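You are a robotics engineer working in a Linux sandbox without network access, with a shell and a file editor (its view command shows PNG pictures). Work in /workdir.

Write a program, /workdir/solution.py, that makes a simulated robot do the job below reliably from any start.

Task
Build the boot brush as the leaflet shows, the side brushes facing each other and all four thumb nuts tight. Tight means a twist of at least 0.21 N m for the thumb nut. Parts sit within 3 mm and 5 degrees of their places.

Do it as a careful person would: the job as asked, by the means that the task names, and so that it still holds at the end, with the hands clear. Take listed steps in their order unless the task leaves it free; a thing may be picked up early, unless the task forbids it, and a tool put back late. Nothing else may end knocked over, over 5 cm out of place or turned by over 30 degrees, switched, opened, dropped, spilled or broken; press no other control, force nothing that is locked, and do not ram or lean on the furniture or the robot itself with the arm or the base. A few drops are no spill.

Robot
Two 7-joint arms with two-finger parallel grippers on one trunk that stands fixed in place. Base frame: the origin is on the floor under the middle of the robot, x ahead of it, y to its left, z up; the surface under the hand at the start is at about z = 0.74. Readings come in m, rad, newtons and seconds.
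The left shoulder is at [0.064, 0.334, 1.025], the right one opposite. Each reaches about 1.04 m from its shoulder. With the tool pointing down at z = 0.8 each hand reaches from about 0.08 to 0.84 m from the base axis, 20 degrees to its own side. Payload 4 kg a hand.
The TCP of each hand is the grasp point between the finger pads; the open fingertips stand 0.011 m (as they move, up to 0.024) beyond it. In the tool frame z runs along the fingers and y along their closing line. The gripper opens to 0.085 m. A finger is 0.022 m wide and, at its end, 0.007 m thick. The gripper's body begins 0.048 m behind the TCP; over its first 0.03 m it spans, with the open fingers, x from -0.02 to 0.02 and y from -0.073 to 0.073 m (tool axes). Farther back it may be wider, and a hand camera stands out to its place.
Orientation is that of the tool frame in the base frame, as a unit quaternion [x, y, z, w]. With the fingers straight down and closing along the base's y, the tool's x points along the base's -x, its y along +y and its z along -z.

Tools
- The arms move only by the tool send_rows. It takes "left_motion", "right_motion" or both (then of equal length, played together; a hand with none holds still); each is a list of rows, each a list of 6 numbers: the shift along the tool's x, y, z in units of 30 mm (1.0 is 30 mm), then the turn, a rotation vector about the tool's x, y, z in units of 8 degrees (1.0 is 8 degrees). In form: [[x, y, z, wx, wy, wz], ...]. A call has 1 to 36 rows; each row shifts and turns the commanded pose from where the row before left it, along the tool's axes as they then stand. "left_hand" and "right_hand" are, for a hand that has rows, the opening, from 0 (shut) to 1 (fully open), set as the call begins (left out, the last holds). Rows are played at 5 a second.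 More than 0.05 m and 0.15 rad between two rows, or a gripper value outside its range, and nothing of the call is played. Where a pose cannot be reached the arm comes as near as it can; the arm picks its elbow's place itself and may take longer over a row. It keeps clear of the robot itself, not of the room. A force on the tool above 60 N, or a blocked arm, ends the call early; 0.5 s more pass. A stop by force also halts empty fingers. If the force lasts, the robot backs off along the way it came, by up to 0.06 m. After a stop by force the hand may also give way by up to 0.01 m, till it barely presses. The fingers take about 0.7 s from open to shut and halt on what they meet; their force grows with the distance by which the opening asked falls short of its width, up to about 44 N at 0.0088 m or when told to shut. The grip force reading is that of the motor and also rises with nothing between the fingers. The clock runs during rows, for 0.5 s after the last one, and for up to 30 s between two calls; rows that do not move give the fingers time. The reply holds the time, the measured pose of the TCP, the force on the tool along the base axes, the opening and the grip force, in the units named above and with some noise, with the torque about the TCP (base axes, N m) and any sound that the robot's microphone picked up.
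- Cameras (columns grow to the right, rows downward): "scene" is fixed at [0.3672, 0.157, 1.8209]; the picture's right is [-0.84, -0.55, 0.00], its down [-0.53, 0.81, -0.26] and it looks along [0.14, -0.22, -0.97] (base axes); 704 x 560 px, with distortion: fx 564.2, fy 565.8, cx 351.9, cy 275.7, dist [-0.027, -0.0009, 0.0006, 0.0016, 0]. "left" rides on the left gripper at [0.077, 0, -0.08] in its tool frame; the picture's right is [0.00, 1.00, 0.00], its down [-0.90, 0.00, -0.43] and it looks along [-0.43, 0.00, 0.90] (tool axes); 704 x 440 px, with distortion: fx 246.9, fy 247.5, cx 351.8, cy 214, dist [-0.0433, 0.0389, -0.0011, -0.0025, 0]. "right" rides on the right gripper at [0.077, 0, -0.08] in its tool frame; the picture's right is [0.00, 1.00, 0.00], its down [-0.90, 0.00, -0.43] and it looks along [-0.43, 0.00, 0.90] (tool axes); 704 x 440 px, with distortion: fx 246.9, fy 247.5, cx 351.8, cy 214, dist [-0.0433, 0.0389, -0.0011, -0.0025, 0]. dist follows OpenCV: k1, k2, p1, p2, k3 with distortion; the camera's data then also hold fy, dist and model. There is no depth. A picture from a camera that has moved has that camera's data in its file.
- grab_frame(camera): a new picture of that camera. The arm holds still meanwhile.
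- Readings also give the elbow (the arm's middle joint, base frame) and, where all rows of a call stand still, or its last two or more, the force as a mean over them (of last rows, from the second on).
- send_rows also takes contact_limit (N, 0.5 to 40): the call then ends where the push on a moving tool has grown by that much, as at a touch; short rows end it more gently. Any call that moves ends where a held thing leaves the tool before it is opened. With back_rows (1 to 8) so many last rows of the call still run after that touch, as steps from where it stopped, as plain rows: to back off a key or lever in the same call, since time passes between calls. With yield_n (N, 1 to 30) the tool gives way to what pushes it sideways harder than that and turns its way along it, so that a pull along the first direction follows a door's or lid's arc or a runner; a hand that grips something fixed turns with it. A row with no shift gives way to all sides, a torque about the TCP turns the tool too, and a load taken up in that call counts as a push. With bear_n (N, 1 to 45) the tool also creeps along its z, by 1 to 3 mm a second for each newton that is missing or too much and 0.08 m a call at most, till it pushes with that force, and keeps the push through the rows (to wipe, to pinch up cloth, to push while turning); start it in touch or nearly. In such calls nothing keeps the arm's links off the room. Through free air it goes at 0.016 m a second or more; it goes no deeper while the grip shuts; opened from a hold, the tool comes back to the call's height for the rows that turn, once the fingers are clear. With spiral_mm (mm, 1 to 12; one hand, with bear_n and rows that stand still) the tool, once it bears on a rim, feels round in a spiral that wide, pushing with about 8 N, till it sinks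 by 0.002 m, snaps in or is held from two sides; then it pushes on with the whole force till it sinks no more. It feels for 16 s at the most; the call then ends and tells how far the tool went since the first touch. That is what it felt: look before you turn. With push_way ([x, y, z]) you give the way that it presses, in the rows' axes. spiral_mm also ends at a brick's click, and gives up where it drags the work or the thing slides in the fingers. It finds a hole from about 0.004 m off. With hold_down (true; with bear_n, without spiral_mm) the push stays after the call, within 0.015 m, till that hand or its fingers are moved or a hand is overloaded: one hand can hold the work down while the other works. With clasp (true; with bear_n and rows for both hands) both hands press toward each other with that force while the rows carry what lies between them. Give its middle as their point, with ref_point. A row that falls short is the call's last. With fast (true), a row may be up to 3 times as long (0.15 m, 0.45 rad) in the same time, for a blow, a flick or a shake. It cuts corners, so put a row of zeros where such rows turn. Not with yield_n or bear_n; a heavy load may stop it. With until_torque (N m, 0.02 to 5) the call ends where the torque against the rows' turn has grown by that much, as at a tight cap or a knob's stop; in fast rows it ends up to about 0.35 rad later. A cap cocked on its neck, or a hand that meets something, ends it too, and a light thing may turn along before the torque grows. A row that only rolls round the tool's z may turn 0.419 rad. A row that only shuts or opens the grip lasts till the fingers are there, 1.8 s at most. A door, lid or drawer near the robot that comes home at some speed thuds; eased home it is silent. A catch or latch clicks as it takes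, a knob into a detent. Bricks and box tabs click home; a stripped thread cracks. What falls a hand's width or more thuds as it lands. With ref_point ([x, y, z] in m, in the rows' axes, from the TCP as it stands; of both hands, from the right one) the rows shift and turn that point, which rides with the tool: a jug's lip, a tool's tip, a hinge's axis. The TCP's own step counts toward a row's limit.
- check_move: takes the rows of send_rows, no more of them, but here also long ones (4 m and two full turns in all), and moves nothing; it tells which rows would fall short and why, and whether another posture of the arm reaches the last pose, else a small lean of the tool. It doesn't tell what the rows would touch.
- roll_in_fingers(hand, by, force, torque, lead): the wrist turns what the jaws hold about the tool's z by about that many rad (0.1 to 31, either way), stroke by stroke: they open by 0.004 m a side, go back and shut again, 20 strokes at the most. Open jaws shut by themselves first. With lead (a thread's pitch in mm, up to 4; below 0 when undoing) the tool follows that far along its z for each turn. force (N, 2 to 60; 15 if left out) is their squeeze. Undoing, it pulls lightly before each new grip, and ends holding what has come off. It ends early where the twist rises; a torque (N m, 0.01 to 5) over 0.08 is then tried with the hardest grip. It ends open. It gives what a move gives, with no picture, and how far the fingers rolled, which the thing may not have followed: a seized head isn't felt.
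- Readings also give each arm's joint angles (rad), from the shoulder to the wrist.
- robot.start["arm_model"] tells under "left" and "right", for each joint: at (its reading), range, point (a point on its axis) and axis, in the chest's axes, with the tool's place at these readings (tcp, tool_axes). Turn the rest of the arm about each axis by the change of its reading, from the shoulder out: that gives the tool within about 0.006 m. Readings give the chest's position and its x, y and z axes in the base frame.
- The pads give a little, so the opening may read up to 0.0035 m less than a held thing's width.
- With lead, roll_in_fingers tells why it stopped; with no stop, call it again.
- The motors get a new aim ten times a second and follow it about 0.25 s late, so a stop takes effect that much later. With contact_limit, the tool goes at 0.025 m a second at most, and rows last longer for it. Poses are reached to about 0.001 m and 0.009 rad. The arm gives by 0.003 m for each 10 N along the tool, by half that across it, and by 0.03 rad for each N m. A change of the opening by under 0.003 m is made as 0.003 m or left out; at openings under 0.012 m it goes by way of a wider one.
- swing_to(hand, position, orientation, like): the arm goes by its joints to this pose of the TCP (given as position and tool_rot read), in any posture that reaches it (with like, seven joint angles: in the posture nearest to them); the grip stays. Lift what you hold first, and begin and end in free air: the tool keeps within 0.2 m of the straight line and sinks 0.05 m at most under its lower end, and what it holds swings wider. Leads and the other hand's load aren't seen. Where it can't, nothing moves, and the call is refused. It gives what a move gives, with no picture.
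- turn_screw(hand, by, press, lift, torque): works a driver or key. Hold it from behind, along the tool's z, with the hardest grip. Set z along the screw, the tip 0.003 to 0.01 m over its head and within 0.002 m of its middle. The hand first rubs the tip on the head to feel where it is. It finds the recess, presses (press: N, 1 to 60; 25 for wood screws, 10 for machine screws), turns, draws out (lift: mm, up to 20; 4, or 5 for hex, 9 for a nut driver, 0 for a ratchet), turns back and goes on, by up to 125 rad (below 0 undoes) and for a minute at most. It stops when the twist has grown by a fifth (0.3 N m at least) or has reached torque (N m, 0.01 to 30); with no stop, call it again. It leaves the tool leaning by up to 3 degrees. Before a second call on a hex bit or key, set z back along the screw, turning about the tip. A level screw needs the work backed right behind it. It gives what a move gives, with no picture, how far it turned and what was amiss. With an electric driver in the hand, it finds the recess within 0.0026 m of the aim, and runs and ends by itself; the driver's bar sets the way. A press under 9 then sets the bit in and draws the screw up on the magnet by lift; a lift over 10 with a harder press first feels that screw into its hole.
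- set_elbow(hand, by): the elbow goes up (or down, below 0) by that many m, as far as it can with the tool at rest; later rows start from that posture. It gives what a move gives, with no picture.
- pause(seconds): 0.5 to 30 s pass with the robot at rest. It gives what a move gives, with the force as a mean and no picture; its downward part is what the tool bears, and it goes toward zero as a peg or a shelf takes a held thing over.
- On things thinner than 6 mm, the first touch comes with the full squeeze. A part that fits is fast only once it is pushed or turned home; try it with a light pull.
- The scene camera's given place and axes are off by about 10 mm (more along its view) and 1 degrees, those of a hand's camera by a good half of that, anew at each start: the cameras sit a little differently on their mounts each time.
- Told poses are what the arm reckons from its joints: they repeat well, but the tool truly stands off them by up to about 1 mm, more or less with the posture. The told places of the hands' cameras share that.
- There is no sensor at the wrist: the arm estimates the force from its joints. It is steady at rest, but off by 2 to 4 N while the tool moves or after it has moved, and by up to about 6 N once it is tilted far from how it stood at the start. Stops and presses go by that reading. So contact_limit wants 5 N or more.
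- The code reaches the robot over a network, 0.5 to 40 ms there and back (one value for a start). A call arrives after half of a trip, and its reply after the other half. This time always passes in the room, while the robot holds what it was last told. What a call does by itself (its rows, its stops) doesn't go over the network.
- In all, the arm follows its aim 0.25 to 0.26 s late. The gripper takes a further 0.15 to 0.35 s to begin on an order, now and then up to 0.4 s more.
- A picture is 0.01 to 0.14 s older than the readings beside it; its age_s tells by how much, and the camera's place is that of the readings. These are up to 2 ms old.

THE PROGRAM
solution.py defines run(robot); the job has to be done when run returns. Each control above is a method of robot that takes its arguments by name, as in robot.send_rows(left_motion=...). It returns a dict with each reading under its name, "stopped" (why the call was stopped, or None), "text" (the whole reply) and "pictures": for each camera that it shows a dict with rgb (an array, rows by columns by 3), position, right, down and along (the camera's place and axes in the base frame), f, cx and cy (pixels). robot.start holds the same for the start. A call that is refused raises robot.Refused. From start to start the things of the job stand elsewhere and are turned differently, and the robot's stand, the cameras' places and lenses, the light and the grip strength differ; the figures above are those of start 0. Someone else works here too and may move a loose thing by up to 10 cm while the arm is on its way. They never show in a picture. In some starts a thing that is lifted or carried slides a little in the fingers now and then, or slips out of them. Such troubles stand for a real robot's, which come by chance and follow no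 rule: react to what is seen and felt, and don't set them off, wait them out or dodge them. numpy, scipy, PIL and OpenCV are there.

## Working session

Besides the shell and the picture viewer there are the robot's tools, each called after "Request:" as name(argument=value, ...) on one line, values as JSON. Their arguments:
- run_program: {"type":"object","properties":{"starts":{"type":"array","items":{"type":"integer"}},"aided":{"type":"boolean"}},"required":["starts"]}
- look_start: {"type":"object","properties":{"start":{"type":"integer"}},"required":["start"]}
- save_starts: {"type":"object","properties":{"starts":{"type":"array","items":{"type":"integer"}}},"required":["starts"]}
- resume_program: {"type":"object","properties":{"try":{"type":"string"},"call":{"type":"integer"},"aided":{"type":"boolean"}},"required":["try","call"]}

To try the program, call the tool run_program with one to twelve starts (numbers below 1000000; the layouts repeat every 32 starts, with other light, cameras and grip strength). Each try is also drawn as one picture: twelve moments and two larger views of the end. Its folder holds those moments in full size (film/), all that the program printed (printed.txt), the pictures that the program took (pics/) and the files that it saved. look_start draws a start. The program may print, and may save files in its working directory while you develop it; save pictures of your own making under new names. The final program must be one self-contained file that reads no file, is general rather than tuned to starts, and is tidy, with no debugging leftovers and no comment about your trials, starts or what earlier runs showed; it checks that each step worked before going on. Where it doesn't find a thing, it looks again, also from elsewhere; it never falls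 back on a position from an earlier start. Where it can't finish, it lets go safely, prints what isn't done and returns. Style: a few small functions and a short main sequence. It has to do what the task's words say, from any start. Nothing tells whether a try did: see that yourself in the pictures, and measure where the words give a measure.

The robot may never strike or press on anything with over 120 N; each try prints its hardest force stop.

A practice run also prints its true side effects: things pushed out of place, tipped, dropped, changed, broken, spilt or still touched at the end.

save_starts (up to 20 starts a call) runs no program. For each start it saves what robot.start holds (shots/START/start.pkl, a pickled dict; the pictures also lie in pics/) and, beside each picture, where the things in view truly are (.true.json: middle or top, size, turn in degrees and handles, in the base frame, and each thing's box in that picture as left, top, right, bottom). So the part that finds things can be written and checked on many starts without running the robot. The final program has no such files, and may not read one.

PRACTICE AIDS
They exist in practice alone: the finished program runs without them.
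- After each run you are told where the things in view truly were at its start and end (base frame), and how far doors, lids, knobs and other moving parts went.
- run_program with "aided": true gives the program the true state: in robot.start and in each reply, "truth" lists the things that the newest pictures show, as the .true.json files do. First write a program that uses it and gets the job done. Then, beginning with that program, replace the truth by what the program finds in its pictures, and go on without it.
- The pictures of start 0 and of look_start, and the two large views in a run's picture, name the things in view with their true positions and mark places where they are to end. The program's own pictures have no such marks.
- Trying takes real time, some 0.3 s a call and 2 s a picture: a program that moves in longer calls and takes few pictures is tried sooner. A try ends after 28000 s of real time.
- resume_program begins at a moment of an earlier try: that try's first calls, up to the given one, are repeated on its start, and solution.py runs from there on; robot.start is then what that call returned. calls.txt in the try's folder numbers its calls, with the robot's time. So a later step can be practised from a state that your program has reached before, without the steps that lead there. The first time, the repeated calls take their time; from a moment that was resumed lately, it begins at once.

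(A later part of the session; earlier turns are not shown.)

```bash
cd /workdir; cat dev/src/40_arm.py dev/src/50_plan.py
```

```text
# ---------------------------------------------------------------- arms

UPPER_ARM, FOREARM, WRIST_TO_TCP = 0.4208, 0.3144, 0.3095
REACH = 0.727
FULL_OPENING = 0.085
CARRY_LEVEL = TABLE + 116 * MM
STILL = [0.0] * 6


def lean_of(tool):
    """The rotation vector that leans a tool from straight down to how it stands."""
    axis = np.cross((0, 0, -1), tool[:3, 2])
    return unit(axis) * np.arccos(np.clip(-tool[2, 2], -1, 1))


def yaw_of(tool):
    return heading(pose(turn=-lean_of(tool)) @ tool @ DOWN)


def tool_at(position, yaw, lean=(0, 0, 0)):
    return pose(position, lean) @ spin(yaw) @ DOWN


class Hand:
    """One arm with its gripper and its camera."""

    def __init__(self, robot, side):
        self.robot, self.side, self.reading = robot, side, robot.start
        self.sign = 1 if side == "left" else -1
        point = robot.start["arm_model"][side]["point"]
        self.shoulder = np.add(robot.start["chest position"], (*point[0][:2], point[1][2]))
        self.mount = CAMERA
        self.load = None                                # the part that it holds, with its pose in the tool's frame
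        self.skyline = np.full(GRID, CARRY_LEVEL)       # the heights at which it passes over everything

    def read(self, name):
        return np.array(self.reading[f"{self.side}_{name}"])

    @property
    def pose(self):
        return pose(self.read("position"), Rotation.from_quat(self.read("tool_rot")).as_rotvec())

    @property
    def width(self):
        return float(self.read("width"))

    def posture(self, tools):
        """For tool poses, with the elbow up: the wrist's distance from the shoulder, its bend and its roll."""
        along, across = tools[..., :3, 2], tools[..., :3, 0]
        wrist = tools[..., :3, 3] - WRIST_TO_TCP * along - self.shoulder
        distance, outward = norm(wrist, axis=-1, keepdims=True), unit(wrist)
        upward = unit((0, 0, 1) - outward * outward[..., 2:])
        cosine = np.clip((distance ** 2 + FOREARM ** 2 - UPPER_ARM ** 2) / (2 * distance * FOREARM), -1, 1)
        forearm = outward * cosine - upward * np.sqrt(1 - cosine ** 2)
        roll = np.arctan2((forearm * np.cross(along, across)).sum(-1), (forearm * across).sum(-1))
        return distance[..., 0], np.arccos(np.clip((forearm * along).sum(-1), -1, 1)), -self.sign * roll

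    def reaches(self, tools):
        """Which of these tool poses the arm takes with room left in its joints."""
        distance, bend, roll = self.posture(tools)
        ahead = tools[..., 0, 3] - WRIST_TO_TCP * tools[..., 0, 2]
        return ((0.32 < distance) & (distance < REACH) & (ahead > 0.27) & (0.4 < bend) & (bend < 1.85)
                & (-2.4 < roll) & (roll < 2.9) & (self.sign * tools[..., 1, 3] > -0.3))

    def strain(self, tools):
        """A small cost for tool poses near the ends of the arm's reach and of the wrist's roll."""
        distance, _, roll = self.posture(tools)
        return 8 * np.maximum(distance - 0.69, 0) + 0.02 * (roll - 0.3) ** 2

    def within_reach(self, tool):
        """The tool pose, drawn in toward the shoulder on its level if it is too far."""
        wrist = tool[:3, 3] - WRIST_TO_TCP * tool[:3, 2] - self.shoulder
        excess = norm(wrist[:2]) - np.sqrt(max(REACH ** 2 - wrist[2] ** 2, 0.01))
        return pose((*(-max(excess, 0) * unit(wrist[:2])), 0)) @ tool

    def rolled(self, tool, roll):
        """The tool pose, turned about its own z to this angle of the last joint."""
        return tool @ spin(self.sign * (roll - self.posture(tool)[2]))

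    def send(self, rows, width=None, **options):
        """Plays the rows and tells why they were stopped, if they were."""
        if width is not None:
            options[f"{self.side}_hand"] = float(np.clip(width / FULL_OPENING, 0, 1))
        for first in range(0, len(rows), 36):
            self.reading = self.robot.send_rows(**{f"{self.side}_motion": rows[first:first + 36]}, **options)
            if self.reading["stopped"]:
                break
        return self.reading["stopped"]

    def rows(self, waypoints, stride=40 * MM):
        """Rows that lead in straight lines from where the tool is through the waypoints."""
        rows, here = [], self.pose
        for target in waypoints:
            shift, turn = target[:3, 3] - here[:3, 3], turn_of(inv(here) @ target)
            count = int(max(1, np.ceil(norm(shift) / stride), np.ceil(norm(turn) / 0.14)))
            for _ in range(count):
                local = here[:3, :3].T @ shift / count
                rows.append([*map(float, local / (30 * MM)), *map(float, turn / count / (8 * DEG))])
                here = here @ pose(local, turn / count)
        return rows

    def move(self, *waypoints, stride=40 * MM, width=None, **options):
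        return self.send(self.rows(waypoints, stride) + [STILL], width, **options)

    def grip(self, width):
        self.send([STILL] * 5, width)

    def aloft(self, tool):
        """The tool pose, raised till the hand and its load pass over everything, and kept within reach."""
        points = hand_points(0)
        if self.load:
            points = np.r_[points, apply(self.load.pose, self.load.kind.corners)]
        points = apply(tool, points)
        return self.within_reach(raised(tool, max((self.skyline[cells(points)] - points[:, 2]).max(), 0)))

    def route(self, target):
        """Waypoints to the target: up, across with the wrist rolling the way that it can, and down."""
        ends = [self.aloft(self.pose), self.aloft(target)]
        wrists = [tool[:3, 3] - WRIST_TO_TCP * tool[:3, 2] for tool in ends]
        bearings = [np.arctan2(*(wrist - self.shoulder)[1::-1]) for wrist in wrists]
        expected = bearings[1] - bearings[0] - self.sign * (self.posture(ends[1])[2] - self.read("joint angles")[6])
        turn = expected + wrap(yaw_of(ends[1]) - yaw_of(ends[0]) - expected)
        leans = [lean_of(tool) for tool in ends]
        count = int(1 + max(norm(ends[1][:3, 3] - ends[0][:3, 3]) / (36 * MM), (abs(turn) + norm(leans[1] - leans[0])) / 0.135))
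        across = []
        for share in np.arange(1, count) / count:
            tool = tool_at((0, 0, 0), yaw_of(ends[0]) + share * turn, leans[0] + share * (leans[1] - leans[0]))
            tool[:3, 3] = wrists[0] + share * (wrists[1] - wrists[0]) + WRIST_TO_TCP * tool[:3, 2]
            tool[2, 3] = ends[0][2, 3] + share * (ends[1][2, 3] - ends[0][2, 3])
            across.append(self.aloft(tool))
        return [ends[0], *across, ends[1], target]

    def travel(self, target, width=None):
        """Goes to the target through free air."""
        for _ in range(2):
            beside = is_near(raised(self.pose, target[2, 3] - self.pose[2, 3]), target, 8 * MM, 5 * DEG)
            stopped = self.move(*([target] if beside else self.route(target)), width=width)
            if stopped:
                raise Setback(f"the {self.side} arm was stopped on its way: {stopped}")
            if is_near(self.pose, target, 4 * MM, 2 * DEG):
                return
        raise Setback(f"the {self.side} arm fell short of its goal")

    def rise(self):
        self.move(self.aloft(raised(self.pose, 20 * MM)))

    def park(self):
        berth = self.rolled(tool_at((0.42, self.sign * 0.47, 1.05), 0), 0.3)
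        if not is_near(self.pose, berth, 30 * MM, np.pi):
            self.travel(berth)

    def holds(self, kind):
        return abs(self.width - kind.width) < 2 * MM

    def look(self):
        return View(self, self.robot.grab_frame(camera=self.side)["pictures"][self.side])


# ---------------------------------------------------------------- planning

CELL = 2 * MM
GRID = (700, 900)
GRID_CORNER = np.array([0, -0.9])
LEANS = np.array([-55, -45, -35, -25, -15, 0, 15, 25, 35, 45, 55]) * DEG
SLEWS = np.array([0, -8, 8, -16, 16]) * DEG
PICK_GAP, PLACE_GAP = 8 * MM, 4 * MM
LIFT = 50 * MM


def cells(points):
    index = np.clip(((points[..., :2] - GRID_CORNER) / CELL).astype(np.int32), 0, np.subtract(GRID, 1))
    return index[..., 0], index[..., 1]


def heights_of(things):
    """A map of how high these things stand."""
    heights = np.full(GRID, TABLE, np.float32)
    shapes = [apply(thing.pose, solid.corners) for thing in things for solid in thing.kind.solids]
    for corners in sorted(shapes, key=lambda corners: corners[:, 2].max()):
        cv2.fillConvexPoly(heights, cv2.convexHull(np.stack(cells(corners)[::-1], 1).astype(np.int32)), corners[:, 2].max())
    return heights


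def widened(heights, margin):
    size = 1 + 2 * round(margin / CELL)
    return cv2.dilate(heights, cv2.getStructuringElement(cv2.MORPH_ELLIPSE, (size, size)))


def opened(mask, margin):
    """The mask without what is narrower than twice the margin."""
    return widened(1 - widened((~mask).astype(np.uint8), margin), margin) > 0


class Room:
    """The room that a hand has among the obstacles, which are given as a map of heights."""

    def __init__(self, heights):
        self.maps = [widened(heights, margin * MM) for margin in (2, 6, 12)]

    def tightness(self, tools, points):
        """For each tool pose: 0 with ample room, more the closer the points come to something, infinite if they touch."""
        placed = np.einsum("nij,mj->nmi", tools[:, :3, :3], points, optimize=True) + tools[:, None, :3, 3]
        index = cells(placed)
        touch, close, near = ((placed[..., 2] < heights[index] + 1.5 * MM).any(1) for heights in self.maps)
        return np.where(touch, np.inf, 0.5 * close + 0.15 * near)


@lru_cache
def grips_of(kind):
    """The tool's poses, in a part's frame, in which the hand may hold it, and what each costs."""
    own = widened(heights_of([Thing(kind, pose((0.5, 0, TABLE)))]), 0)
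    grips, costs = [], []
    for offset, lean, flip in product(kind.grip_offsets, LEANS, (0, np.pi)):
        height = kind.tip_height * MM + 7 * MM * np.cos(lean) + 11 * MM * abs(np.sin(lean))
        grip = tool_at((offset * MM, np.mean(kind.sides) * MM, height), flip, (0, lean, 0))
        grip = grip @ pose((0, 0, 7 * MM - fingertip(kind.width)))
        points = apply(pose((0.5, 0, TABLE)) @ grip, hand_points(kind.width + 2 * PICK_GAP))
        if (points[:, 2] > own[cells(points)] + MM).all():
            grips.append(grip)
            costs.append(lean ** 2 + 0.3 * abs(lean) + 0.01 * abs(offset))
    return np.array(grips), np.array(costs)


def alike(kind, frame):
    """The poses that cannot be told from this one."""
    return np.array([frame @ spin(angle) for angle in np.arange(0, 2 * np.pi - 0.01, kind.period or 15 * DEG)])


def holds(hand, kind, frames, extra, room, gap, rise):
    """For each grip: the best of these poses of the part to hold it in, and what that costs."""
    grips = grips_of(kind)[0]
    tools = frames[None] @ grips[:, None]
    fine = hand.reaches(tools) & hand.reaches(raised(tools, rise))
    costs = np.where(fine, hand.strain(tools) + extra, np.inf)
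    if fine.any():
        costs[fine] += room.tightness(tools[fine], hand_points(kind.width + 2 * gap))
    return frames[costs.argmin(1)], costs.min(1)


@dataclass
class Plan:
    hand: Hand
    part: Thing
    grip: np.ndarray    # the tool in the part's frame
    pick: np.ndarray    # the tool as it takes the part
    goal: np.ndarray    # the part as it is put down
    seating: bool       # whether that is on its seat or on the table
    cost: float


def plan_transfer(hand, part, goal, room, seating):
    """The best way for this hand to take the part and put it at the goal; its cost is infinite if there is none."""
    kind = part.kind
    slews = SLEWS if kind.period else SLEWS[:1]
    starts = np.concatenate([alike(kind, part.pose @ spin(slew)) for slew in slews])
    extra = np.repeat(6 * abs(slews), len(starts) // len(slews))
    starts, taking = holds(hand, kind, starts, extra, room, PICK_GAP, LIFT)
    goals, placing = holds(hand, kind, alike(kind, goal), 0, room, PLACE_GAP, (kind.entry + 10) * MM if seating else LIFT)
    grips, costs = grips_of(kind)
    costs = costs + taking + placing + np.where((seating and kind is NUT) & (grips[:, 2, 2] > -0.999), np.inf, 0)
    best = costs.argmin()
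    return Plan(hand, part, grips[best], starts[best] @ grips[best], goals[best], seating, costs[best])


def cheapest(plans):
    return min((plan for plan in plans if plan.cost < np.inf), key=lambda plan: plan.cost, default=None)
```

```bash
cd /workdir; cat dev/src/60_bench.py dev/src/70_job.py; cat dev/dbg.py dev/short.py dev/trace.py
```

```text
# ---------------------------------------------------------------- the bench

LOOKOUTS = [(0.5, 0.3, 0), (0.7, 0.3, 25), (0.45, 0.05, 0), (0.62, 0.05, 25), (0.42, 0.55, 0), (0.65, 0.55, 25)]
TALL = TABLE + 0.28


class Bench:
    """The two hands, and what is known of the things on the table."""

    def __init__(self, robot):
        self.hands = [Hand(robot, "left"), Hand(robot, "right")]
        self.base = None
        self.fitted = []                        # the parts on the base, with their poses in its frame
        self.loose = []
        self.table = np.zeros(GRID, bool)
        self.foreign = np.zeros(GRID, bool)     # where something stands that is no part of the job

    def things(self, but=None):
        return [self.base] + carried(self.base.pose, self.fitted) + [thing for thing in self.loose if thing is not but]

    def heights(self, but=None):
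        return np.where(self.foreign, np.float32(TALL), heights_of(self.things(but)))

    def parts(self, kind):
        return [thing for thing in self.loose if thing.kind.name == kind.name]

    def missing(self):
        """The kinds of which not all are accounted for, the most striking first."""
        known = [thing.kind.name for thing in self.fitted + self.loose + [hand.load for hand in self.hands] if thing]
        holder = BLOCK if any(hand.load and hand.load.kind is BAR for hand in self.hands) or len(self.fitted) > 3 else RACK
        return [kind for kind in (SIDE, SOLE, holder, NUT, SPACER) if known.count(kind.name) < kind.count]

    def call(self, hand):
        """Makes room for this hand."""
        self.hands[hand is self.hands[0]].park()

    def views_from(self, lookouts):
        for hand in self.hands:
            self.call(hand)
            for x, y, lean in lookouts:
                hand.travel(tool_at((x, hand.sign * y, 1.03), np.pi, (0, -lean * DEG, 0)), FULL_OPENING)
                yield hand.look()

    def survey(self):
        """Finds the base, calibrates both cameras on it and then finds everything else."""
        views = []
        for lookouts in (LOOKOUTS[:2], LOOKOUTS[2:4], LOOKOUTS[4:]):
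            views += self.views_from(lookouts)
            if any(map(self.place_base, views)):
                break
        else:
            raise Setback("the base is nowhere to be seen")
        for hand in self.hands[::-1]:
            views += self.calibrate(hand)
        for kind, view in product(self.missing(), views):
            self.discover(view, kind)
        self.map_table(views)

    def place_base(self, view):
        frame = find_base(view, self.fitted)
        if frame is not None:
            self.base = Thing(BASE, levelled(frame, TABLE))
        return frame is not None

    def calibrate(self, hand):
        """Finds where the camera truly sits on the hand, from pictures of the base with the wrist rolled round."""
        self.call(hand)
        above = hand.within_reach(tool_at((*self.base.middle[:2], TABLE + 0.17), 0))
        aside = hand.within_reach(pose((-0.03, hand.sign * 0.12, 0.03)) @ above)
        views = []
        for tool, roll in [(aside, 2.5), (above, 2.5), (above, 1), (above, -0.5), (above, -2), (aside, -2)]:
            hand.travel(hand.rolled(tool, roll))
            views.append(hand.look())
        found = [(view, frame) for view, frame in zip(views, map(find_base, views)) if frame is not None]
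        mount, frame, miss = fit_mount(*zip(*found)) if len(found) > 3 else (None, None, np.inf)
        if miss > 0.5:
            raise Setback(f"the {hand.side} camera could not be calibrated")
        hand.mount, self.base.pose = mount, frame
        return views

    def map_table(self, views):
        """Marks the bare table. What hides it from all sides and is no part of the job counts as tall."""
        places = np.c_[np.indices(GRID).reshape(2, -1).T * CELL + GRID_CORNER, np.full(np.prod(GRID), TABLE)]
        bare = opened(np.any([cv2.remap(view.without(), view.project(places).reshape(*GRID, 2).astype(np.float32), None,
                                        cv2.INTER_NEAREST) == BLUE for view in views], axis=0), 10 * MM)
        known = widened(heights_of(self.things()), 15 * MM) > TABLE + MM
        self.table = ~opened(~bare, 40 * MM)
        self.foreign = opened((outline_of(bare) > 0) & ~bare & ~known, 25 * MM)
        for hand in self.hands:
            hand.skyline = widened(np.where(self.foreign, TALL, CARRY_LEVEL), 40 * MM)

    def discover(self, view, kind):
        """Adds the things of this kind that the picture shows and that are not known yet."""
        for _ in range(kind.count):
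            others = self.things() + view.load
            middles = blobs(view, view.without(others), kind, TABLE + kind.middle[2]) if kind in self.missing() else []
            sightings = (sight(view, kind, middle, all_headings(kind), others) for middle in middles
                         if norm(middle - view.camera[:2, 3]) < 0.4)
            found = next((sighting for sighting in sightings if sighting.sure), None)
            if not found:
                return
            self.loose.append(Thing(kind, found.pose))

    def observe(self, view):
        """Brings the loose things up to date with a picture. Gives those that it shows for sure."""
        unsure = []
        for thing in list(self.loose):
            others = self.things(but=thing) + view.load
            colour, seen, _ = likeness(view, view.without(others), thing.kind, thing.pose)
            if seen < 0.5 or norm(thing.middle[:2] - view.camera[:2, 3]) > 0.3:
                unsure.append(thing)
                continue
            sighting = sight(view, thing.kind, thing.middle, [heading(thing.pose)], others)
            if sighting.sure:
                thing.pose = sighting.pose
            elif colour < 0.3:
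                self.loose.remove(thing)
            else:
                unsure.append(thing)
        for kind in self.missing():
            self.discover(view, kind)
        return [thing for thing in self.loose if thing not in unsure]

    def search(self):
        """Looks from one place after another till everything is accounted for."""
        for lookouts in (LOOKOUTS[:2], LOOKOUTS[2:4], LOOKOUTS[4:]):
            views = self.views_from(lookouts)
            while self.missing() and (view := next(views, None)):
                self.observe(view)

    def free_places(self, part):
        """Poses on the table where the part has room all round, those near both shoulders first."""
        free = self.table & (self.heights(but=part) < TABLE + MM)
        room = cv2.distanceTransform(free.astype(np.uint8), cv2.DIST_L2, 5) * CELL - norm(part.kind.size[:2]) / 2
        places = np.array(list(product(np.arange(0.36, 0.8, 0.02), np.arange(-0.6, 0.61, 0.02))))
        room = room[cells(places)]
        costs = norm(places - (0.4, 0), axis=1) - 4 * np.minimum(room, 40 * MM)
        return [places[k] for k in np.argsort(costs) if room[k] > 10 * MM]


# ---------------------------------------------------------------- the job

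IN_HAND = np.array([3 * MM, 0.5 * MM, 2 * MM, 0.3 * DEG, 2 * DEG, 0.5 * DEG])
BASE_ROUGH = np.array([2.5 * MM, 2.5 * MM, 1 * MM, 0.1 * DEG, 0.1 * DEG, 0.7 * DEG])
BASE_FINE = np.array([1 * MM, 1 * MM, 0.7 * MM, 0.1 * DEG, 0.1 * DEG, 0.3 * DEG])
TWIST = 0.3
PITCH = 1.25


def seats_in_reach(hands, base):
    """Whether a hand that points straight down gets to every seat that needs it so."""
    for kind, seat in SEATS:
        grips, costs = grips_of(kind)
        tools = alike(kind, pose((4 * MM, 0, 0)) @ base @ seat)[None] @ grips[costs == 0][:, None]
        if kind in (SOLE, BAR, NUT) and not any((hand.reaches(tools) & hand.reaches(raised(tools, (kind.entry + 10) * MM))).any()
                                                for hand in hands):
            return False
    return True


def shift_for_base(bench):
    """The least shift over free table that brings all seats within reach."""
    taken = widened(heights_of(bench.loose), 10 * MM) > TABLE + MM
    plate = apply(bench.base.pose, BASE.solids[0].corners)
    for shift in sorted(product(np.arange(-0.12, 0.001, 0.005), np.arange(-0.1, 0.101, 0.005), [0]), key=norm):
        swept = np.zeros(GRID, np.uint8)
        swept[cells(np.r_[plate, plate + shift])] = 1
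        if not (taken & (outline_of(swept) > 0)).any() and seats_in_reach(bench.hands, pose(shift) @ bench.base.pose):
            return np.array(shift)
    raise Setback("the base cannot be brought within reach")


def draw_base_near(bench):
    """Slides the base nearer, by two of its pins, if a seat is out of reach."""
    while not seats_in_reach(bench.hands, bench.base.pose):
        shift, before = shift_for_base(bench), bench.base.middle
        height = (PLATE + 2.5) * MM + fingertip(70 * MM)
        tools = np.array([bench.base.pose @ tool_at((x * MM, y * MM, height), yaw)
                          for x, y, yaw in product((-31, 31), (-36, 36), (np.pi / 2, -np.pi / 2))])
        costs = np.array([np.where(hand.reaches(tools), hand.strain(tools), np.inf) for hand in bench.hands])
        side, best = np.unravel_index(costs.argmin(), costs.shape)
        hand, tool = bench.hands[side], tools[best]
        bench.call(hand)
        hand.travel(hand.aloft(tool), FULL_OPENING)
        if hand.move(tool, contact_limit=10):
            raise Setback("the fingers did not get down to the base's pins")
        hand.grip(0)
        hand.move(pose(shift + 10 * MM * unit(shift)) @ tool, stride=4 * MM)
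        hand.move(pose(4 * MM * unit(-shift)) @ hand.pose)
        hand.grip(FULL_OPENING)
        hand.travel(hand.within_reach(raised(hand.pose, 0.16)))
        if not bench.place_base(hand.look()) or norm(bench.base.middle - before) < 2 * MM:
            raise Setback("the base did not come nearer")


def plan_by_table(bench, part, goal):
    """A plan that puts the part down at a place from where a hand can take it to the goal."""
    room = Room(bench.heights(but=part))
    plans = []
    for middle, angle in product(bench.free_places(part)[:60], all_headings(part.kind)[::2]):
        moved = Thing(part.kind, part.kind.resting(middle, angle, 0))
        first = cheapest(plan_transfer(hand, part, moved.pose, room, False) for hand in bench.hands)
        second = first and cheapest(plan_transfer(hand, moved, goal, room, True) for hand in bench.hands)
        if second:
            plans.append(replace(first, cost=first.cost + second.cost))
        if len(plans) > 5:
            break
    return cheapest(plans)


def choose_plan(bench, kind, seat):
    """The best plan that takes a part of this kind to the seat, or else to a handier place on the table."""
    goal, parts = bench.base.pose @ seat, bench.parts(kind)
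    rooms = [Room(bench.heights(but=part)) for part in parts]
    plan = cheapest(plan_transfer(hand, part, goal, room, True) for part, room in zip(parts, rooms) for hand in bench.hands)
    for part in parts if kind is not BAR else []:
        plan = plan or plan_by_table(bench, part, goal)
    if not plan:
        raise Setback(f"no {kind.name} is within reach" if parts else f"no {kind.name} is to be seen")
    return plan


def approach(bench, plan):
    """Brings the open hand over the part till two pictures agree on its place. Gives the plan for that place."""
    hand, part, last = plan.hand, plan.part, None
    bench.call(hand)
    hover = hand.aloft(plan.pick)
    for _ in range(5):
        hand.travel(hover, part.kind.width + 2 * PICK_GAP)
        if part not in bench.observe(hand.look()):
            raise Setback(f"the {part.kind.name} is not where it was")
        plan = plan_transfer(hand, part, plan.goal, Room(bench.heights(but=part)), plan.seating)
        if plan.cost == np.inf:
            raise Setback(f"the {part.kind.name} cannot be taken as planned")
        if last is not None and is_near(last, part.pose, 2.5 * MM, 3 * DEG):
            return plan
        hover, last = raised(plan.pick, LIFT), part.pose
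    raise Setback(f"the {part.kind.name} does not keep still")


def take(bench, plan):
    hand, kind = plan.hand, plan.part.kind
    hand.travel(raised(plan.pick, LIFT))
    if hand.move(plan.pick, contact_limit=10):
        raise Setback(f"the fingers met something on their way round the {kind.name}")
    hand.grip(0)
    if not hand.holds(kind):
        hand.grip(kind.width + 2 * PICK_GAP)
        raise Setback(f"the fingers missed the {kind.name}")
    bench.loose.remove(plan.part)
    if kind is RACK:
        bench.loose.append(Thing(BLOCK, plan.part.pose))
    hand.load = Thing(BAR if kind is RACK else kind, inv(plan.grip))


def check_load(view):
    """Finds how the part truly sits in the fingers."""
    load = view.hand.load
    frame, edges = fit_edges(view, load.kind, view.tool @ load.pose, IN_HAND, view.tool)
    load.pose = inv(view.tool) @ frame
    if edges < 0.4:
        raise Setback(f"the {load.kind.name} does not sit in the fingers as it should")


def aim(bench, hand, seat, base, spread, reaches):
    """Fits the held part and the base to one picture. Gives the base's pose as this hand sees it from here."""
    view = hand.look()
    check_load(view)
    others = bench.things()[1:] + view.load
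    base, edges = fit_edges(view, BASE, base, spread, pose((base @ seat)[:3, 3]), others, reaches)
    if edges < 0.4:
        raise Setback("the base is not where it was")
    return base


def press_home(hand, target):
    """Lowers the held part onto its pins, posts or slots. Gives how far it stays above its seat."""
    kind = hand.load.kind
    for gap in (5, 2.5):
        hand.move(raised(target, (kind.entry + gap) * MM))
    hand.move(raised(target, -10 * MM), stride=4 * MM, contact_limit=8 if kind is NUT else 22)
    return hand.pose[2, 3] - target[2, 3]


def insert(bench, plan):
    hand, base = plan.hand, bench.base.pose
    kind, seat = hand.load.kind, inv(base) @ plan.goal
    hand.travel(hand.aloft(raised(plan.goal @ plan.grip, (kind.entry + 30) * MM)))
    base = aim(bench, hand, seat, base, BASE_ROUGH, (5, 3, 1.5))
    bench.base.pose = levelled(base, TABLE)
    home = 9 * MM if kind is NUT else 3.5 * MM
    for _ in range(3):
        hand.travel(raised(base @ seat @ inv(hand.load.pose), (kind.entry + 9) * MM))
        base = aim(bench, hand, seat, base, BASE_FINE, (2.5, 1.5))
        target = base @ seat @ inv(hand.load.pose)
        if press_home(hand, target) > home:
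            hand.send([STILL] * 5, bear_n=12, spiral_mm=3, push_way=(-hand.pose[2, :3]).tolist())
            hand.move(raised(hand.pose, target[2, 3] - hand.pose[2, 3] - 10 * MM), stride=4 * MM, contact_limit=8 if kind is NUT else 22)
        if hand.pose[2, 3] - target[2, 3] < home:
            break
    else:
        raise Setback(f"the {kind.name} does not go home")
    if kind is NUT:
        tighten(hand, target)
    else:
        hand.grip(kind.width + 2 * PLACE_GAP)
    hand.load = None
    bench.fitted.append(Thing(kind, seat))
    hand.rise()


def tighten(hand, target):
    """Turns the nut down its post till it is tight."""
    for _ in range(4):
        hand.reading = hand.robot.roll_in_fingers(hand=hand.side, by=31, torque=TWIST, lead=PITCH)
        if hand.reading["stopped"]:
            break


def put_down(bench, hand, goal):
    """Stands the held part on the table."""
    kind = hand.load.kind
    hand.travel(hand.aloft(goal @ inv(hand.load.pose)))
    check_load(hand.look())
    target = goal @ inv(hand.load.pose)
    hand.travel(raised(target, 15 * MM))
    hand.move(raised(target, -8 * MM), stride=3 * MM, contact_limit=7)
    hand.grip(kind.width + 2 * PLACE_GAP)
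    hand.load = None
    bench.loose.append(Thing(kind, goal))
    hand.rise()


def recover(bench):
    """Frees the hands after a setback and looks for whatever is no longer accounted for."""
    for hand in bench.hands:
        if hand.load and hand.holds(hand.load.kind):
            raise Setback("still holding")
        hand.load = None
        if hand.pose[2, 3] < 1:
            hand.rise()
            hand.grip(FULL_OPENING)
            bench.observe(hand.look())
    bench.search()


def fit_part(bench, kind, seat):
    """Gets one part onto its seat, by way of the table where need be, and tries again after a setback."""
    for _ in range(8):
        try:
            plan = approach(bench, choose_plan(bench, kind, seat))
            take(bench, plan)
            if plan.seating:
                return insert(bench, plan)
            put_down(bench, plan.hand, plan.goal)
        except Setback as setback:
            print(f"Setback: {setback}.")
            recover(bench)
    raise Setback(f"a {kind.name} could not be fitted")


def run(robot):
    bench = Bench(robot)
    try:
        bench.survey()
        bench.search()
        draw_base_near(bench)
        for kind, seat in SEATS:
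            fit_part(bench, kind, seat)
        print("The boot brush is built.")
    except Setback as setback:
        print(f"Not done: {setback}.")
    for hand in bench.hands:
        hand.park()
# ---- development harness (not part of the final program)
import pickle, time as _time, traceback as _tb
np.set_printoptions(precision=4, suppress=True, linewidth=200)
_LOG = []
_NOTE = {}
_view_init = View.__init__
def _logged(self, hand, picture, *a, **k):
    _view_init(self, hand, picture, *a, **k)
    import sys
    fr = sys._getframe(1); names = []
    while fr and len(names) < 4:
        names.append(fr.f_code.co_name); fr = fr.f_back
    self.index = len(_LOG)
    _LOG.append(dict(side=hand.side, reading={k: v for k, v in hand.reading.items() if k not in ('pictures', 'arm_model', 'text', 'truth')},
                     picture={k: v for k, v in picture.items() if k != 'rgb'}, png=cv2.imencode('.webp', picture['rgb'], [cv2.IMWRITE_WEBP_QUALITY, 101])[1].tobytes(),
                     mount=hand.mount.copy(), where='<'.join(names), note=dict(_NOTE), truth=_NOTE.get('truth')))
View.__init__ = _logged
def dump():
    pickle.dump(_LOG, open('views.pkl', 'wb'))
def mm(x): return np.round(np.asarray(x) * 1000, 2)
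def show(T): return f"{mm(T[:3,3])} h{np.degrees(heading(T)):.2f} s{np.degrees(slant(T)):.2f}"
def delta(A, B):
    D = inv(A) @ B
    return f"{mm(D[:3,3])} {np.round(np.degrees(turn_of(D)),2)}"
import builtins as _b
_OUT = open('log.txt', 'w')
def print(*a, **k):
    _b.print(*a, **k, file=_OUT); _OUT.flush()
def tighten(hand, target):
    hand.reading = hand.robot.roll_in_fingers(hand=hand.side, by=3, torque=TWIST, lead=PITCH)
# ---- development tracing
import functools as _ft
class _Proxy:
    def __init__(s, robot): s._r=robot; s.start=robot.start; s.Refused=robot.Refused; s.n=0
    def __getattr__(s, name):
        f=getattr(s._r, name)
        def call(**k):
            r=f(**k); s.n+=1
            if name!='check_move' and 'time' in r: _NOTE['time']=r['time']
            if r.get('truth') is not None and name=='grab_frame': _NOTE['truth']=r['truth']
            if name in ('grab_frame','check_move'): return r
            side='left' if ('left_motion' in k or k.get('hand')=='left') else 'right'
            opts={a:(round(b,3) if isinstance(b,float) else b) for a,b in k.items() if not a.endswith('_motion') and a!='push_way'}
            extra=r['text'].split('\n')[0][:160] if (name!='send_rows' or 'spiral_mm' in k) else ''
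            print(f"    #{s.n} t{r['time']:.0f} {side[0]} {name if name!='send_rows' else len(k[side+'_motion'])} {opts or ''} p{np.round(np.array(r[side+'_position'])*1000,1)} w{r[side+'_width']*1000:.1f} F{np.round(r[side+'_force'],1)}", ('STOP '+r['stopped']) if r['stopped'] else '', r.get('sound') or '', r.get('fingers rolled',''), [x for x in r['text'].split('\n') if 'ound' in x and 'round' not in x] or '')
            return r
        return call
_TN={'sole brush':'sole brush','mud bar':'mud bar','spacer':'post spacer','side brush':'side brush','thumb nut':'thumb nut','base':'boot brush base','bar block':'bar block'}
def _true(thing):
    c=[t for t in (_NOTE.get('truth') or []) if t['name']==_TN[thing.kind.name]]
    if not c: return 'no truth'
    m=apply(thing.pose,(BAR if thing.kind is RACK else thing.kind).middle)
    t=min(c,key=lambda t:norm(np.array(t['centre'])-m))
    return f"true-est {mm(np.array(t['centre'])-m)} yaw {t.get('yaw')} tilt {t.get('tilt')}"
def _wrap(name, before=None, after=None, owner=None):
    space=globals()
    f=getattr(owner,name) if owner else space[name]
    @_ft.wraps(f)
    def g(*a,**k):
        t0=_time.process_time()
        b=before(*a,**k) if before else None
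        try: r=f(*a,**k)
        except Setback as e:
            print(f"  {name} SETBACK {e}"); raise
        if after: print(f"  {name} [v{len(_LOG)-1} cpu{_time.process_time()-t0:.1f}]", after(r,b,*a,**k))
        return r
    setattr(owner,name,g) if owner else space.__setitem__(name,g)
def _plan(p): return f"{p.hand.side} {p.part.kind.name} at {show(p.part.pose)} lean {np.degrees(slant(p.grip@DOWN)):.0f} off {mm(p.grip[:3,3])} seating {p.seating} goal {show(p.goal)} cost {p.cost:.2f}"
_fit_edges=fit_edges
def fit_edges(*a,**k):
    r=_fit_edges(*a,**k); _NOTE['edges']=round(float(r[1]),2); return r
def _things(b): return ''.join(f"\n      {t.kind.name} {show(t.pose)}" for t in [b.base]+b.loose)
_wrap('survey',after=lambda r,b,s:_things(s)+f" missing {[k.name for k in s.missing()]} foreign {s.foreign.sum()}",owner=Bench)
_wrap('calibrate',after=lambda r,b,s,h:f"{h.side} {delta(CAMERA,h.mount)} base {show(s.base.pose)}",owner=Bench)
_wrap('observe',before=lambda s,v:[(t,t.pose) for t in s.loose],after=lambda r,b,s,v:f"sure {len(r)} of {len(s.loose)}"+''.join(f" GONE {t.kind.name} {show(p)}" for t,p in b if t not in s.loose)+''.join(f" NEW {t.kind.name} {show(t.pose)}" for t in s.loose if t not in [x for x,_ in b])+''.join(f" MOVED {t.kind.name} {delta(p,t.pose)}" for t,p in b if norm(t.pose[:3,3]-p[:3,3])>.005),owner=Bench)
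_wrap('choose_plan',after=lambda r,b,*a:_plan(r))
_wrap('approach',after=lambda r,b,*a:_plan(r)+' '+_true(r.part))
_wrap('check_load',before=lambda v,*a:v.hand.load.pose,after=lambda r,b,v,*a:f"{v.hand.load.kind.name} slid(tool axes) {delta(np.eye(4),v.hand.load.pose@inv(b))} edges {_NOTE['edges']} "+_true(v.load[0]))
_wrap('aim',after=lambda r,b,bench,hand,seat,base,*a:f"seat moved {delta(base@seat,r@seat)} edges {_NOTE['edges']}")
_wrap('press_home',after=lambda r,b,*a:f"above {r*1000:.1f}")
_wrap('fit_part',before=lambda b,k,s:print(f"== {k.name} {mm(s[:3,3])}"))
_wrap('recover',before=lambda b,*a:print("== recover"))
_run=run
def run(robot):
    t0=_time.time()
    try: _run(_Proxy(robot))
    except Exception: print(_tb.format_exc()); _b.print("EXC")
    finally:
        print('END sim',_NOTE.get('time'),'real',_time.time()-t0); dump()
```

```bash
cd /workdir; cat dev/off.py dev/mkset.py; echo ------; cat dev/t32.py; echo -----; cat dev/t35.py; echo ----; cat dev/t25.py; echo -----; cat dev/t28.py; ls -la /tmp/*.pkl; ls runs | tail -30
```

```text
import sys,pickle,time; sys.path.insert(0,'/workdir/dev')
import numpy as np, cv2
from sol import *
import sol
from mont import mont
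from truth import things as true_things, start
np.set_printoptions(precision=4, suppress=True, linewidth=200)
class Rob:
    def __init__(s,st): s.start=st
def overlay(view,things,sc=2,others=True,gr=False,win=None):
    im=cv2.resize(view.rgb.astype(np.uint8),None,fx=sc,fy=sc,interpolation=cv2.INTER_CUBIC)
    if gr:
        cs=cv2.findContours(cv2.resize((view.without(margin=0)==0).astype(np.uint8),None,fx=sc,fy=sc,interpolation=cv2.INTER_NEAREST),cv2.RETR_LIST,cv2.CHAIN_APPROX_NONE)[0]; cv2.drawContours(im,cs,-1,(255,255,0),1)
    for t in things:
        e,p,n=edges_in_sight(view,t.kind,t.pose,[o for o in things if o is not t] if others else [])
        for q in p: cv2.circle(im,tuple((((q+.5)*sc-.5)*16).astype(int)),12 if sc<4 else 20,(255,0,0),-1,cv2.LINE_AA,4)
    if win is not None:
        c,r=win; x,y=((np.array(c)+.5)*sc).astype(int); r=np.broadcast_to(r,2)
        im=cv2.warpAffine(im,np.float32([[1,0,r[0]-x],[0,1,r[1]-y]]),(int(2*r[0]),int(2*r[1])))
    return im
PAL=np.array([[90,0,90],[60,100,200],[0,140,0],[230,180,120],[200,60,0],[0,0,0],[255,255,255],[255,230,0],[128,128,128],[50,50,50]],np.uint8)
class FakeHand(Hand):
    def __init__(s,e,mount=None):
        s.side=e['side']; s.reading=e['reading']; s.mount=e['mount'] if mount is None else mount; s.sign=1 if s.side=='left' else -1
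        s.shoulder=np.array([0.064,0.334*s.sign,1.025]); s.load=None
def load(run):
    import glob
    d=glob.glob(f'/workdir/runs/{int(run):03d}_*')[0] if str(run).isdigit() else run
    L=pickle.load(open(d+'/views.pkl','rb')); V=[]
    return L
def mkview(e,mount=None):
    pic=dict(e['picture']); pic['rgb']=cv2.imdecode(np.frombuffer(e['png'],np.uint8),1)
    v=View(FakeHand(e,mount),pic); v.e=e; return v
def mm(x): return np.round(np.asarray(x) * 1000, 2)
def show(T): return f"{mm(T[:3,3])} h{np.degrees(heading(T)):.2f} s{np.degrees(slant(T)):.2f}"
def delta(A, B):
    D = inv(A) @ B
    return f"{mm(D[:3,3])} {np.round(np.degrees(turn_of(D)),2)}"
KINDS={'boot brush base':BASE,'sole brush':SOLE,'mud bar':BAR,'post spacer':SPACER,'side brush':SIDE,'thumb nut':NUT,'bar block':BLOCK}
def from_truth(t):
    k=KINDS[t['name']]; yaw=np.radians(t['yaw']+{BASE:90,SIDE:-90,BLOCK:90}.get(k,0)); f=spin(yaw)
    f[:2,3]=np.array(t['centre'][:2])-apply(f,k.middle)[:2]; f[2,3]=t['foot_top_z'][0]-(.008 if k is BAR else 0); return Thing(k,k.resting(np.array(t['centre']),yaw,-6) if k is SIDE and t['tilt']==6 else f)
def layout(s):
    th=[from_truth(t) for t in true_things(s) if t['name'] in KINDS and t['name']!='bar block']
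    th+=[Thing(BLOCK,t.pose) for t in th if t.kind is BAR]
    return th
BYNAME={k.name:k for k in (BASE,SOLE,BAR,BLOCK,SPACER,SIDE,NUT)}
import glob
def views_of(d):
    L=pickle.load(open(d+'/views.pkl','rb')); M={e['side']:e['final_mount'] for e in L if 'final_mount' in e}
    return [mkview(e,M.get(e['side'])) for e in L]
def survey_dirs(): return sorted(glob.glob('/workdir/runs/019*')+glob.glob('/workdir/runs/020*'))
def racked(s):
    th=layout(s%32)
    return [Thing(RACK,t.pose) if t.kind is BLOCK else t for t in th if t.kind is not BAR]
def err(kind,a,b):
    d=norm((apply(a,kind.middle)-apply(b,kind.middle))[:2])*1000
    r=abs(wrap((heading(a)-heading(b))*2*np.pi/kind.period))*kind.period/2/np.pi/DEG if kind.period else 0
    return d,r
def view_of(d,k):
    L=pickle.load(open(d+'/views.pkl','rb')); M={e['side']:e['final_mount'] for e in L if 'final_mount' in e}
    return mkview(L[k],M.get(L[k]['side']))
def true_of(e,kind):
    n={'spacer':'post spacer','base':'boot brush base'}.get(kind.name,kind.name)
    return [t for t in e['truth'] if t['name']==n]
def true_thing(e,kind,near):
    t=min(true_of(e,kind),key=lambda t:norm(np.array(t['centre'])-near)); k=BAR if kind is RACK else kind
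    f=spin(np.radians(t['yaw']+{BASE:90,SIDE:-90,BLOCK:90}.get(k,0))); f[:3,3]=np.array(t['centre'])-apply(f,k.middle); return Thing(kind,f),t
# collects in-hand and hover views (with truth) from traced runs
from off import *
import re
def collect(pattern):
    hand,hover=[],[]
    for d in sorted(glob.glob(pattern)):
        L=pickle.load(open(d+'/views.pkl','rb')); first=True
        for l in open(d+'/log.txt'):
            if m:=re.match(r'  approach \[v(\d+) .*?\] \w+ (.*?) at \[',l):
                k=int(m.group(1)); hover+=[(d,j,m.group(2),L[j]) for j in (k-1,k)]; first=True
            if m:=re.match(r'  check_load \[v(\d+) .*?\] (.*?) slid',l):
                k=int(m.group(1)); hand.append((d,k,m.group(2),L[k],first)); first=False
    return hand,hover
if __name__=='__main__':
    hand,hover=collect(sys.argv[1]); pickle.dump(hand,open('/tmp/hand.pkl','wb')); pickle.dump(hover,open('/tmp/hover.pkl','wb')); print(len(hand),len(hover))
------
from off import *
from multiprocessing import Pool
H=pickle.load(open('/tmp/hand.pkl','rb'))
def truth_frame(v,e,kind):
    t,raw=true_thing(e,kind,v.tool[:3,3]); f=t.pose
    yax=v.tool[:3,1]; h=np.arctan2(yax[1],yax[0])-np.pi/2
    if kind.period and np.cos(h-heading(f))<0: h+=np.pi
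    g=spin(h); c=np.array(raw['centre'])+(0,0,.0005 if kind is SOLE else 0); g[:3,3]=c-apply(g,kind.middle)
    off=apply(inv(v.tool),apply(g,(0,np.mean(kind.sides)*MM,0.015)))[1]
    return pose(-off*yax)@g,raw
SP=np.array([1.5*MM,0.5*MM,1.5*MM,0.3*DEG,0.3*DEG,0.5*DEG])
def one(i):
    d,k,nm,e,first=H[i]; kind=BYNAME[nm]; v=mkview(e); g,raw=truth_frame(v,e,kind)
    if raw['tilt']>1: return None
    rng=np.random.default_rng(i); out=[]
    for j in range(2):
        p=rng.uniform(-6,6,3)*MM*(1,0,1); f=pose(v.tool[:3,:3]@p)@g; t0=time.time()
        shifts=[v.tool[:3,:3]@(x*MM,0,z*MM) for x,z in product(np.arange(-9,9.1,.6),repeat=2)]
        f=best_shift(v,kind,f,shifts)
        f,ed=fit_edges(v,kind,f,SP,v.tool,reaches=(2,1.5))
        out.append([*((apply(f,kind.middle)-apply(g,kind.middle))@v.tool[:3,:3]*1000)[[0,2]],ed])
    return nm,d[-3:],k,np.array(out),time.time()-t0
if __name__=='__main__':
    R=[r for r in Pool(2).map(one,range(len(H))) if r]
    for nm in ('sole brush','mud bar','spacer','side brush','thumb nut'):
        A=np.array([r[3] for r in R if r[0]==nm]); print(nm,len(A),'median',np.round(np.median(A,(0,1)),2),'p90 abs',np.round(np.percentile(abs(A),90,(0,1)),2),'min edges',A[...,2].min().round(2),'t',round(np.mean([r[4] for r in R if r[0]==nm]),2))
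        for r in R:
            if r[0]==nm and (abs(r[3][:,:2]).max()>2 or nm=='mud bar'): print('   ',r[1],r[2],np.round(r[3],1).tolist())
-----
from t32 import *
ims=[]
for name,keys in (('spacer',[('211',64),('211',122),('204',52),('206',None),('207',None)]),('thumb nut',[('204',None),('206',None),('207',None),('211',None),('204',136)])):
    for s,kk in keys:
        d,k,nm,e,first=[h for h in H if h[2]==name and h[0].endswith(s) and kk in (None,h[1])][0]
        v=mkview(e); kind=BYNAME[nm]; g,raw=truth_frame(v,e,kind); f,ed=fit_edges(v,kind,g,SP*(2,1,2,1,1,1),v.tool)
        c=v.project(apply(g,kind.middle)[None])[0]
        ims.append(np.vstack([overlay(v,t,sc=5,win=(c,(180,230))) for t in ([],[Thing(kind,f)])]))
cv2.imwrite('/tmp/a.png',np.vstack([np.hstack(ims[:5]),np.hstack(ims[5:])])[...,::-1])
----
from off import *
from multiprocessing import Pool
def bench_of(d):
    s=int(d.split('start')[1]); V=views_of(d); b=Bench(Rob(start(s%32))); b.base=Thing(BASE,V[10].e['base'])
    V=[V[k] for k in (1,2,4,5)]+V[6:]
    for kind,view in product(b.missing(),V): b.discover(view,kind)
    b.map_table(V); return s,b
def one(d):
    t0=time.time(); s,b=bench_of(d); th=racked(s); out=f'{s} {time.time()-t0:.0f}s missing {[k.name for k in b.missing()]} '
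    for t in b.loose:
        o=min([o for o in th if o.kind is t.kind],key=lambda o:norm(o.middle-t.middle)); e=err(t.kind,t.pose,o.pose)
        out+=f' {t.kind.name[:2]}{e[0]:.0f}'+(f'/{e[1]:.0f}' if e[1]>1.5 else '')+('!tilt' if abs(slant(o.pose)-slant(t.pose))>.03 else '')
    im=np.dstack([b.foreign*255,(heights_of(b.things())>TABLE+.001)*255,b.table*160]).astype(np.uint8)[::-1,::-1][50:560]
    pickle.dump((b.base.pose,[(t.kind.name,t.pose) for t in b.loose],b.table,b.foreign),open(f'/tmp/B{s}.pkl','wb'))
    return out,im,s
if __name__=='__main__':
    R=Pool(2).map(one,survey_dirs())
    for r in R: print(r[0])
    mont([r[1] for r in R],4,'/tmp/a.png',sc=.45,labels=[r[2] for r in R])
-----
from off import *
from multiprocessing import Pool
def bench_at(s):
    b=Bench(Rob(start(s%32))); base,loose,b.table,b.foreign=pickle.load(open(f'/tmp/B{s}.pkl','rb'))
    b.base=Thing(BASE,base); b.loose=[Thing(RACK if n=='mud bar' else BYNAME[n],p) for n,p in loose]; return b
def one(s):
    b=bench_at(s); out=f'{s}:'
    if not seats_in_reach(b.hands,b.base.pose):
        sh=shift_for_base(b); out+=f' drag{mm(sh)}'; b.base.pose=pose(sh)@b.base.pose
    for kind,seat in SEATS:
        for k in range(3):
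            t0=time.time()
            try: p=choose_plan(b,kind,seat)
            except Setback as e: out+=f' FAIL({e})'; break
            out+=f" {kind.name[:2]}{p.hand.side[0]}{np.degrees(slant(p.grip@DOWN)):.0f}"+('' if p.seating else '*')+(f'({time.time()-t0:.0f}s)' if time.time()-t0>3 else '')
            b.loose.remove(p.part)
            if kind is BAR: b.loose.append(Thing(BLOCK,p.part.pose))
            if p.seating: b.fitted.append(Thing(kind,seat)); break
            b.loose.append(Thing(kind,p.goal))
    return out
if __name__=='__main__':
    for r in Pool(2).imap(one,[int(d.split('start')[1]) for d in survey_dirs()]): print(r,flush=True)
-rw-r--r-- 1 agent agent  1262790 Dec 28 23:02 /tmp/B10.pkl
-rw-r--r-- 1 agent agent  1262790 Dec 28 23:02 /tmp/B101.pkl
-rw-r--r-- 1 agent agent  1262790 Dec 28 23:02 /tmp/B102.pkl
-rw-r--r-- 1 agent agent  1262790 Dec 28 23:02 /tmp/B103.pkl
-rw-r--r-- 1 agent agent  1262790 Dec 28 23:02 /tmp/B104.pkl
-rw-r--r-- 1 agent agent  1262790 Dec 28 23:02 /tmp/B107.pkl
-rw-r--r-- 1 agent agent  1262790 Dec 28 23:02 /tmp/B109.pkl
-rw-r--r-- 1 agent agent  1262790 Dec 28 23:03 /tmp/B112.pkl
-rw-r--r-- 1 agent agent  1262790 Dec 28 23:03 /tmp/B120.pkl
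-rw-r--r-- 1 agent agent  1262790 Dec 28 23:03 /tmp/B121.pkl
-rw-r--r-- 1 agent agent  1262790 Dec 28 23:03 /tmp/B123.pkl
-rw-r--r-- 1 agent agent  1262790 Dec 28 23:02 /tmp/B17.pkl
-rw-r--r-- 1 agent agent  1262790 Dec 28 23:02 /tmp/B2.pkl
-rw-r--r-- 1 agent agent  1262790 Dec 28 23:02 /tmp/B23.pkl
-rw-r--r-- 1 agent agent  1262790 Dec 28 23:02 /tmp/B31.pkl
-rw-r--r-- 1 agent agent  1262790 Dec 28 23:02 /tmp/B4.pkl
-rw-r--r-- 1 agent agent  1262790 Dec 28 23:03 /tmp/B97.pkl
-rw-r--r-- 1 agent agent  1262790 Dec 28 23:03 /tmp/B99.pkl
-rw-r--r-- 1 agent agent    38952 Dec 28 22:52 /tmp/F10.pkl
-rw-r--r-- 1 agent agent    37207 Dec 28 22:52 /tmp/F101.pkl
-rw-r--r-- 1 agent agent    28777 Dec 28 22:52 /tmp/F102.pkl
-rw-r--r-- 1 agent agent    29492 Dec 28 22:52 /tmp/F103.pkl
-rw-r--r-- 1 agent agent    30568 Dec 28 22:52 /tmp/F104.pkl
-rw-r--r-- 1 agent agent    36324 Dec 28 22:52 /tmp/F107.pkl
-rw-r--r-- 1 agent agent    27167 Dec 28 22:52 /tmp/F109.pkl
-rw-r--r-- 1 agent agent    33678 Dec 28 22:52 /tmp/F112.pkl
-rw-r--r-- 1 agent agent    36088 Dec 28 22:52 /tmp/F120.pkl
-rw-r--r-- 1 agent agent    29788 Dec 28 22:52 /tmp/F121.pkl
-rw-r--r-- 1 agent agent    29828 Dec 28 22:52 /tmp/F123.pkl
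-rw-r--r-- 1 agent agent    32874 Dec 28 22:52 /tmp/F17.pkl
-rw-r--r-- 1 agent agent    31587 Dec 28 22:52 /tmp/F2.pkl
-rw-r--r-- 1 agent agent    33997 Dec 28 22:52 /tmp/F23.pkl
-rw-r--r-- 1 agent agent    35953 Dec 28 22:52 /tmp/F31.pkl
-rw-r--r-- 1 agent agent    37293 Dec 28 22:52 /tmp/F4.pkl
-rw-r--r-- 1 agent agent    27386 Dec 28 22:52 /tmp/F97.pkl
-rw-r--r-- 1 agent agent    30643 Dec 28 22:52 /tmp/F99.pkl
-rw-r--r-- 1 agent agent   338686 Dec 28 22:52 /tmp/R.pkl
-rw-r--r-- 1 agent agent 40506965 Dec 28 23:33 /tmp/hand.pkl
-rw-r--r-- 1 agent agent 39981082 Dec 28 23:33 /tmp/hover.pkl
-rw-r--r-- 1 agent agent   439644 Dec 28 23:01 /tmp/t27.pkl
019_start10
019_start17
019_start2
019_start23
019_start31
019_start4
020_start101
020_start102
020_start103
020_start104
020_start107
020_start109
020_start112
020_start120
020_start121
020_start123
020_start97
020_start99
021_start200
021_start201
021_start202
021_start203
021_start204
021_start205
021_start206
021_start207
021_start208
021_start209
021_start210
021_start211
```

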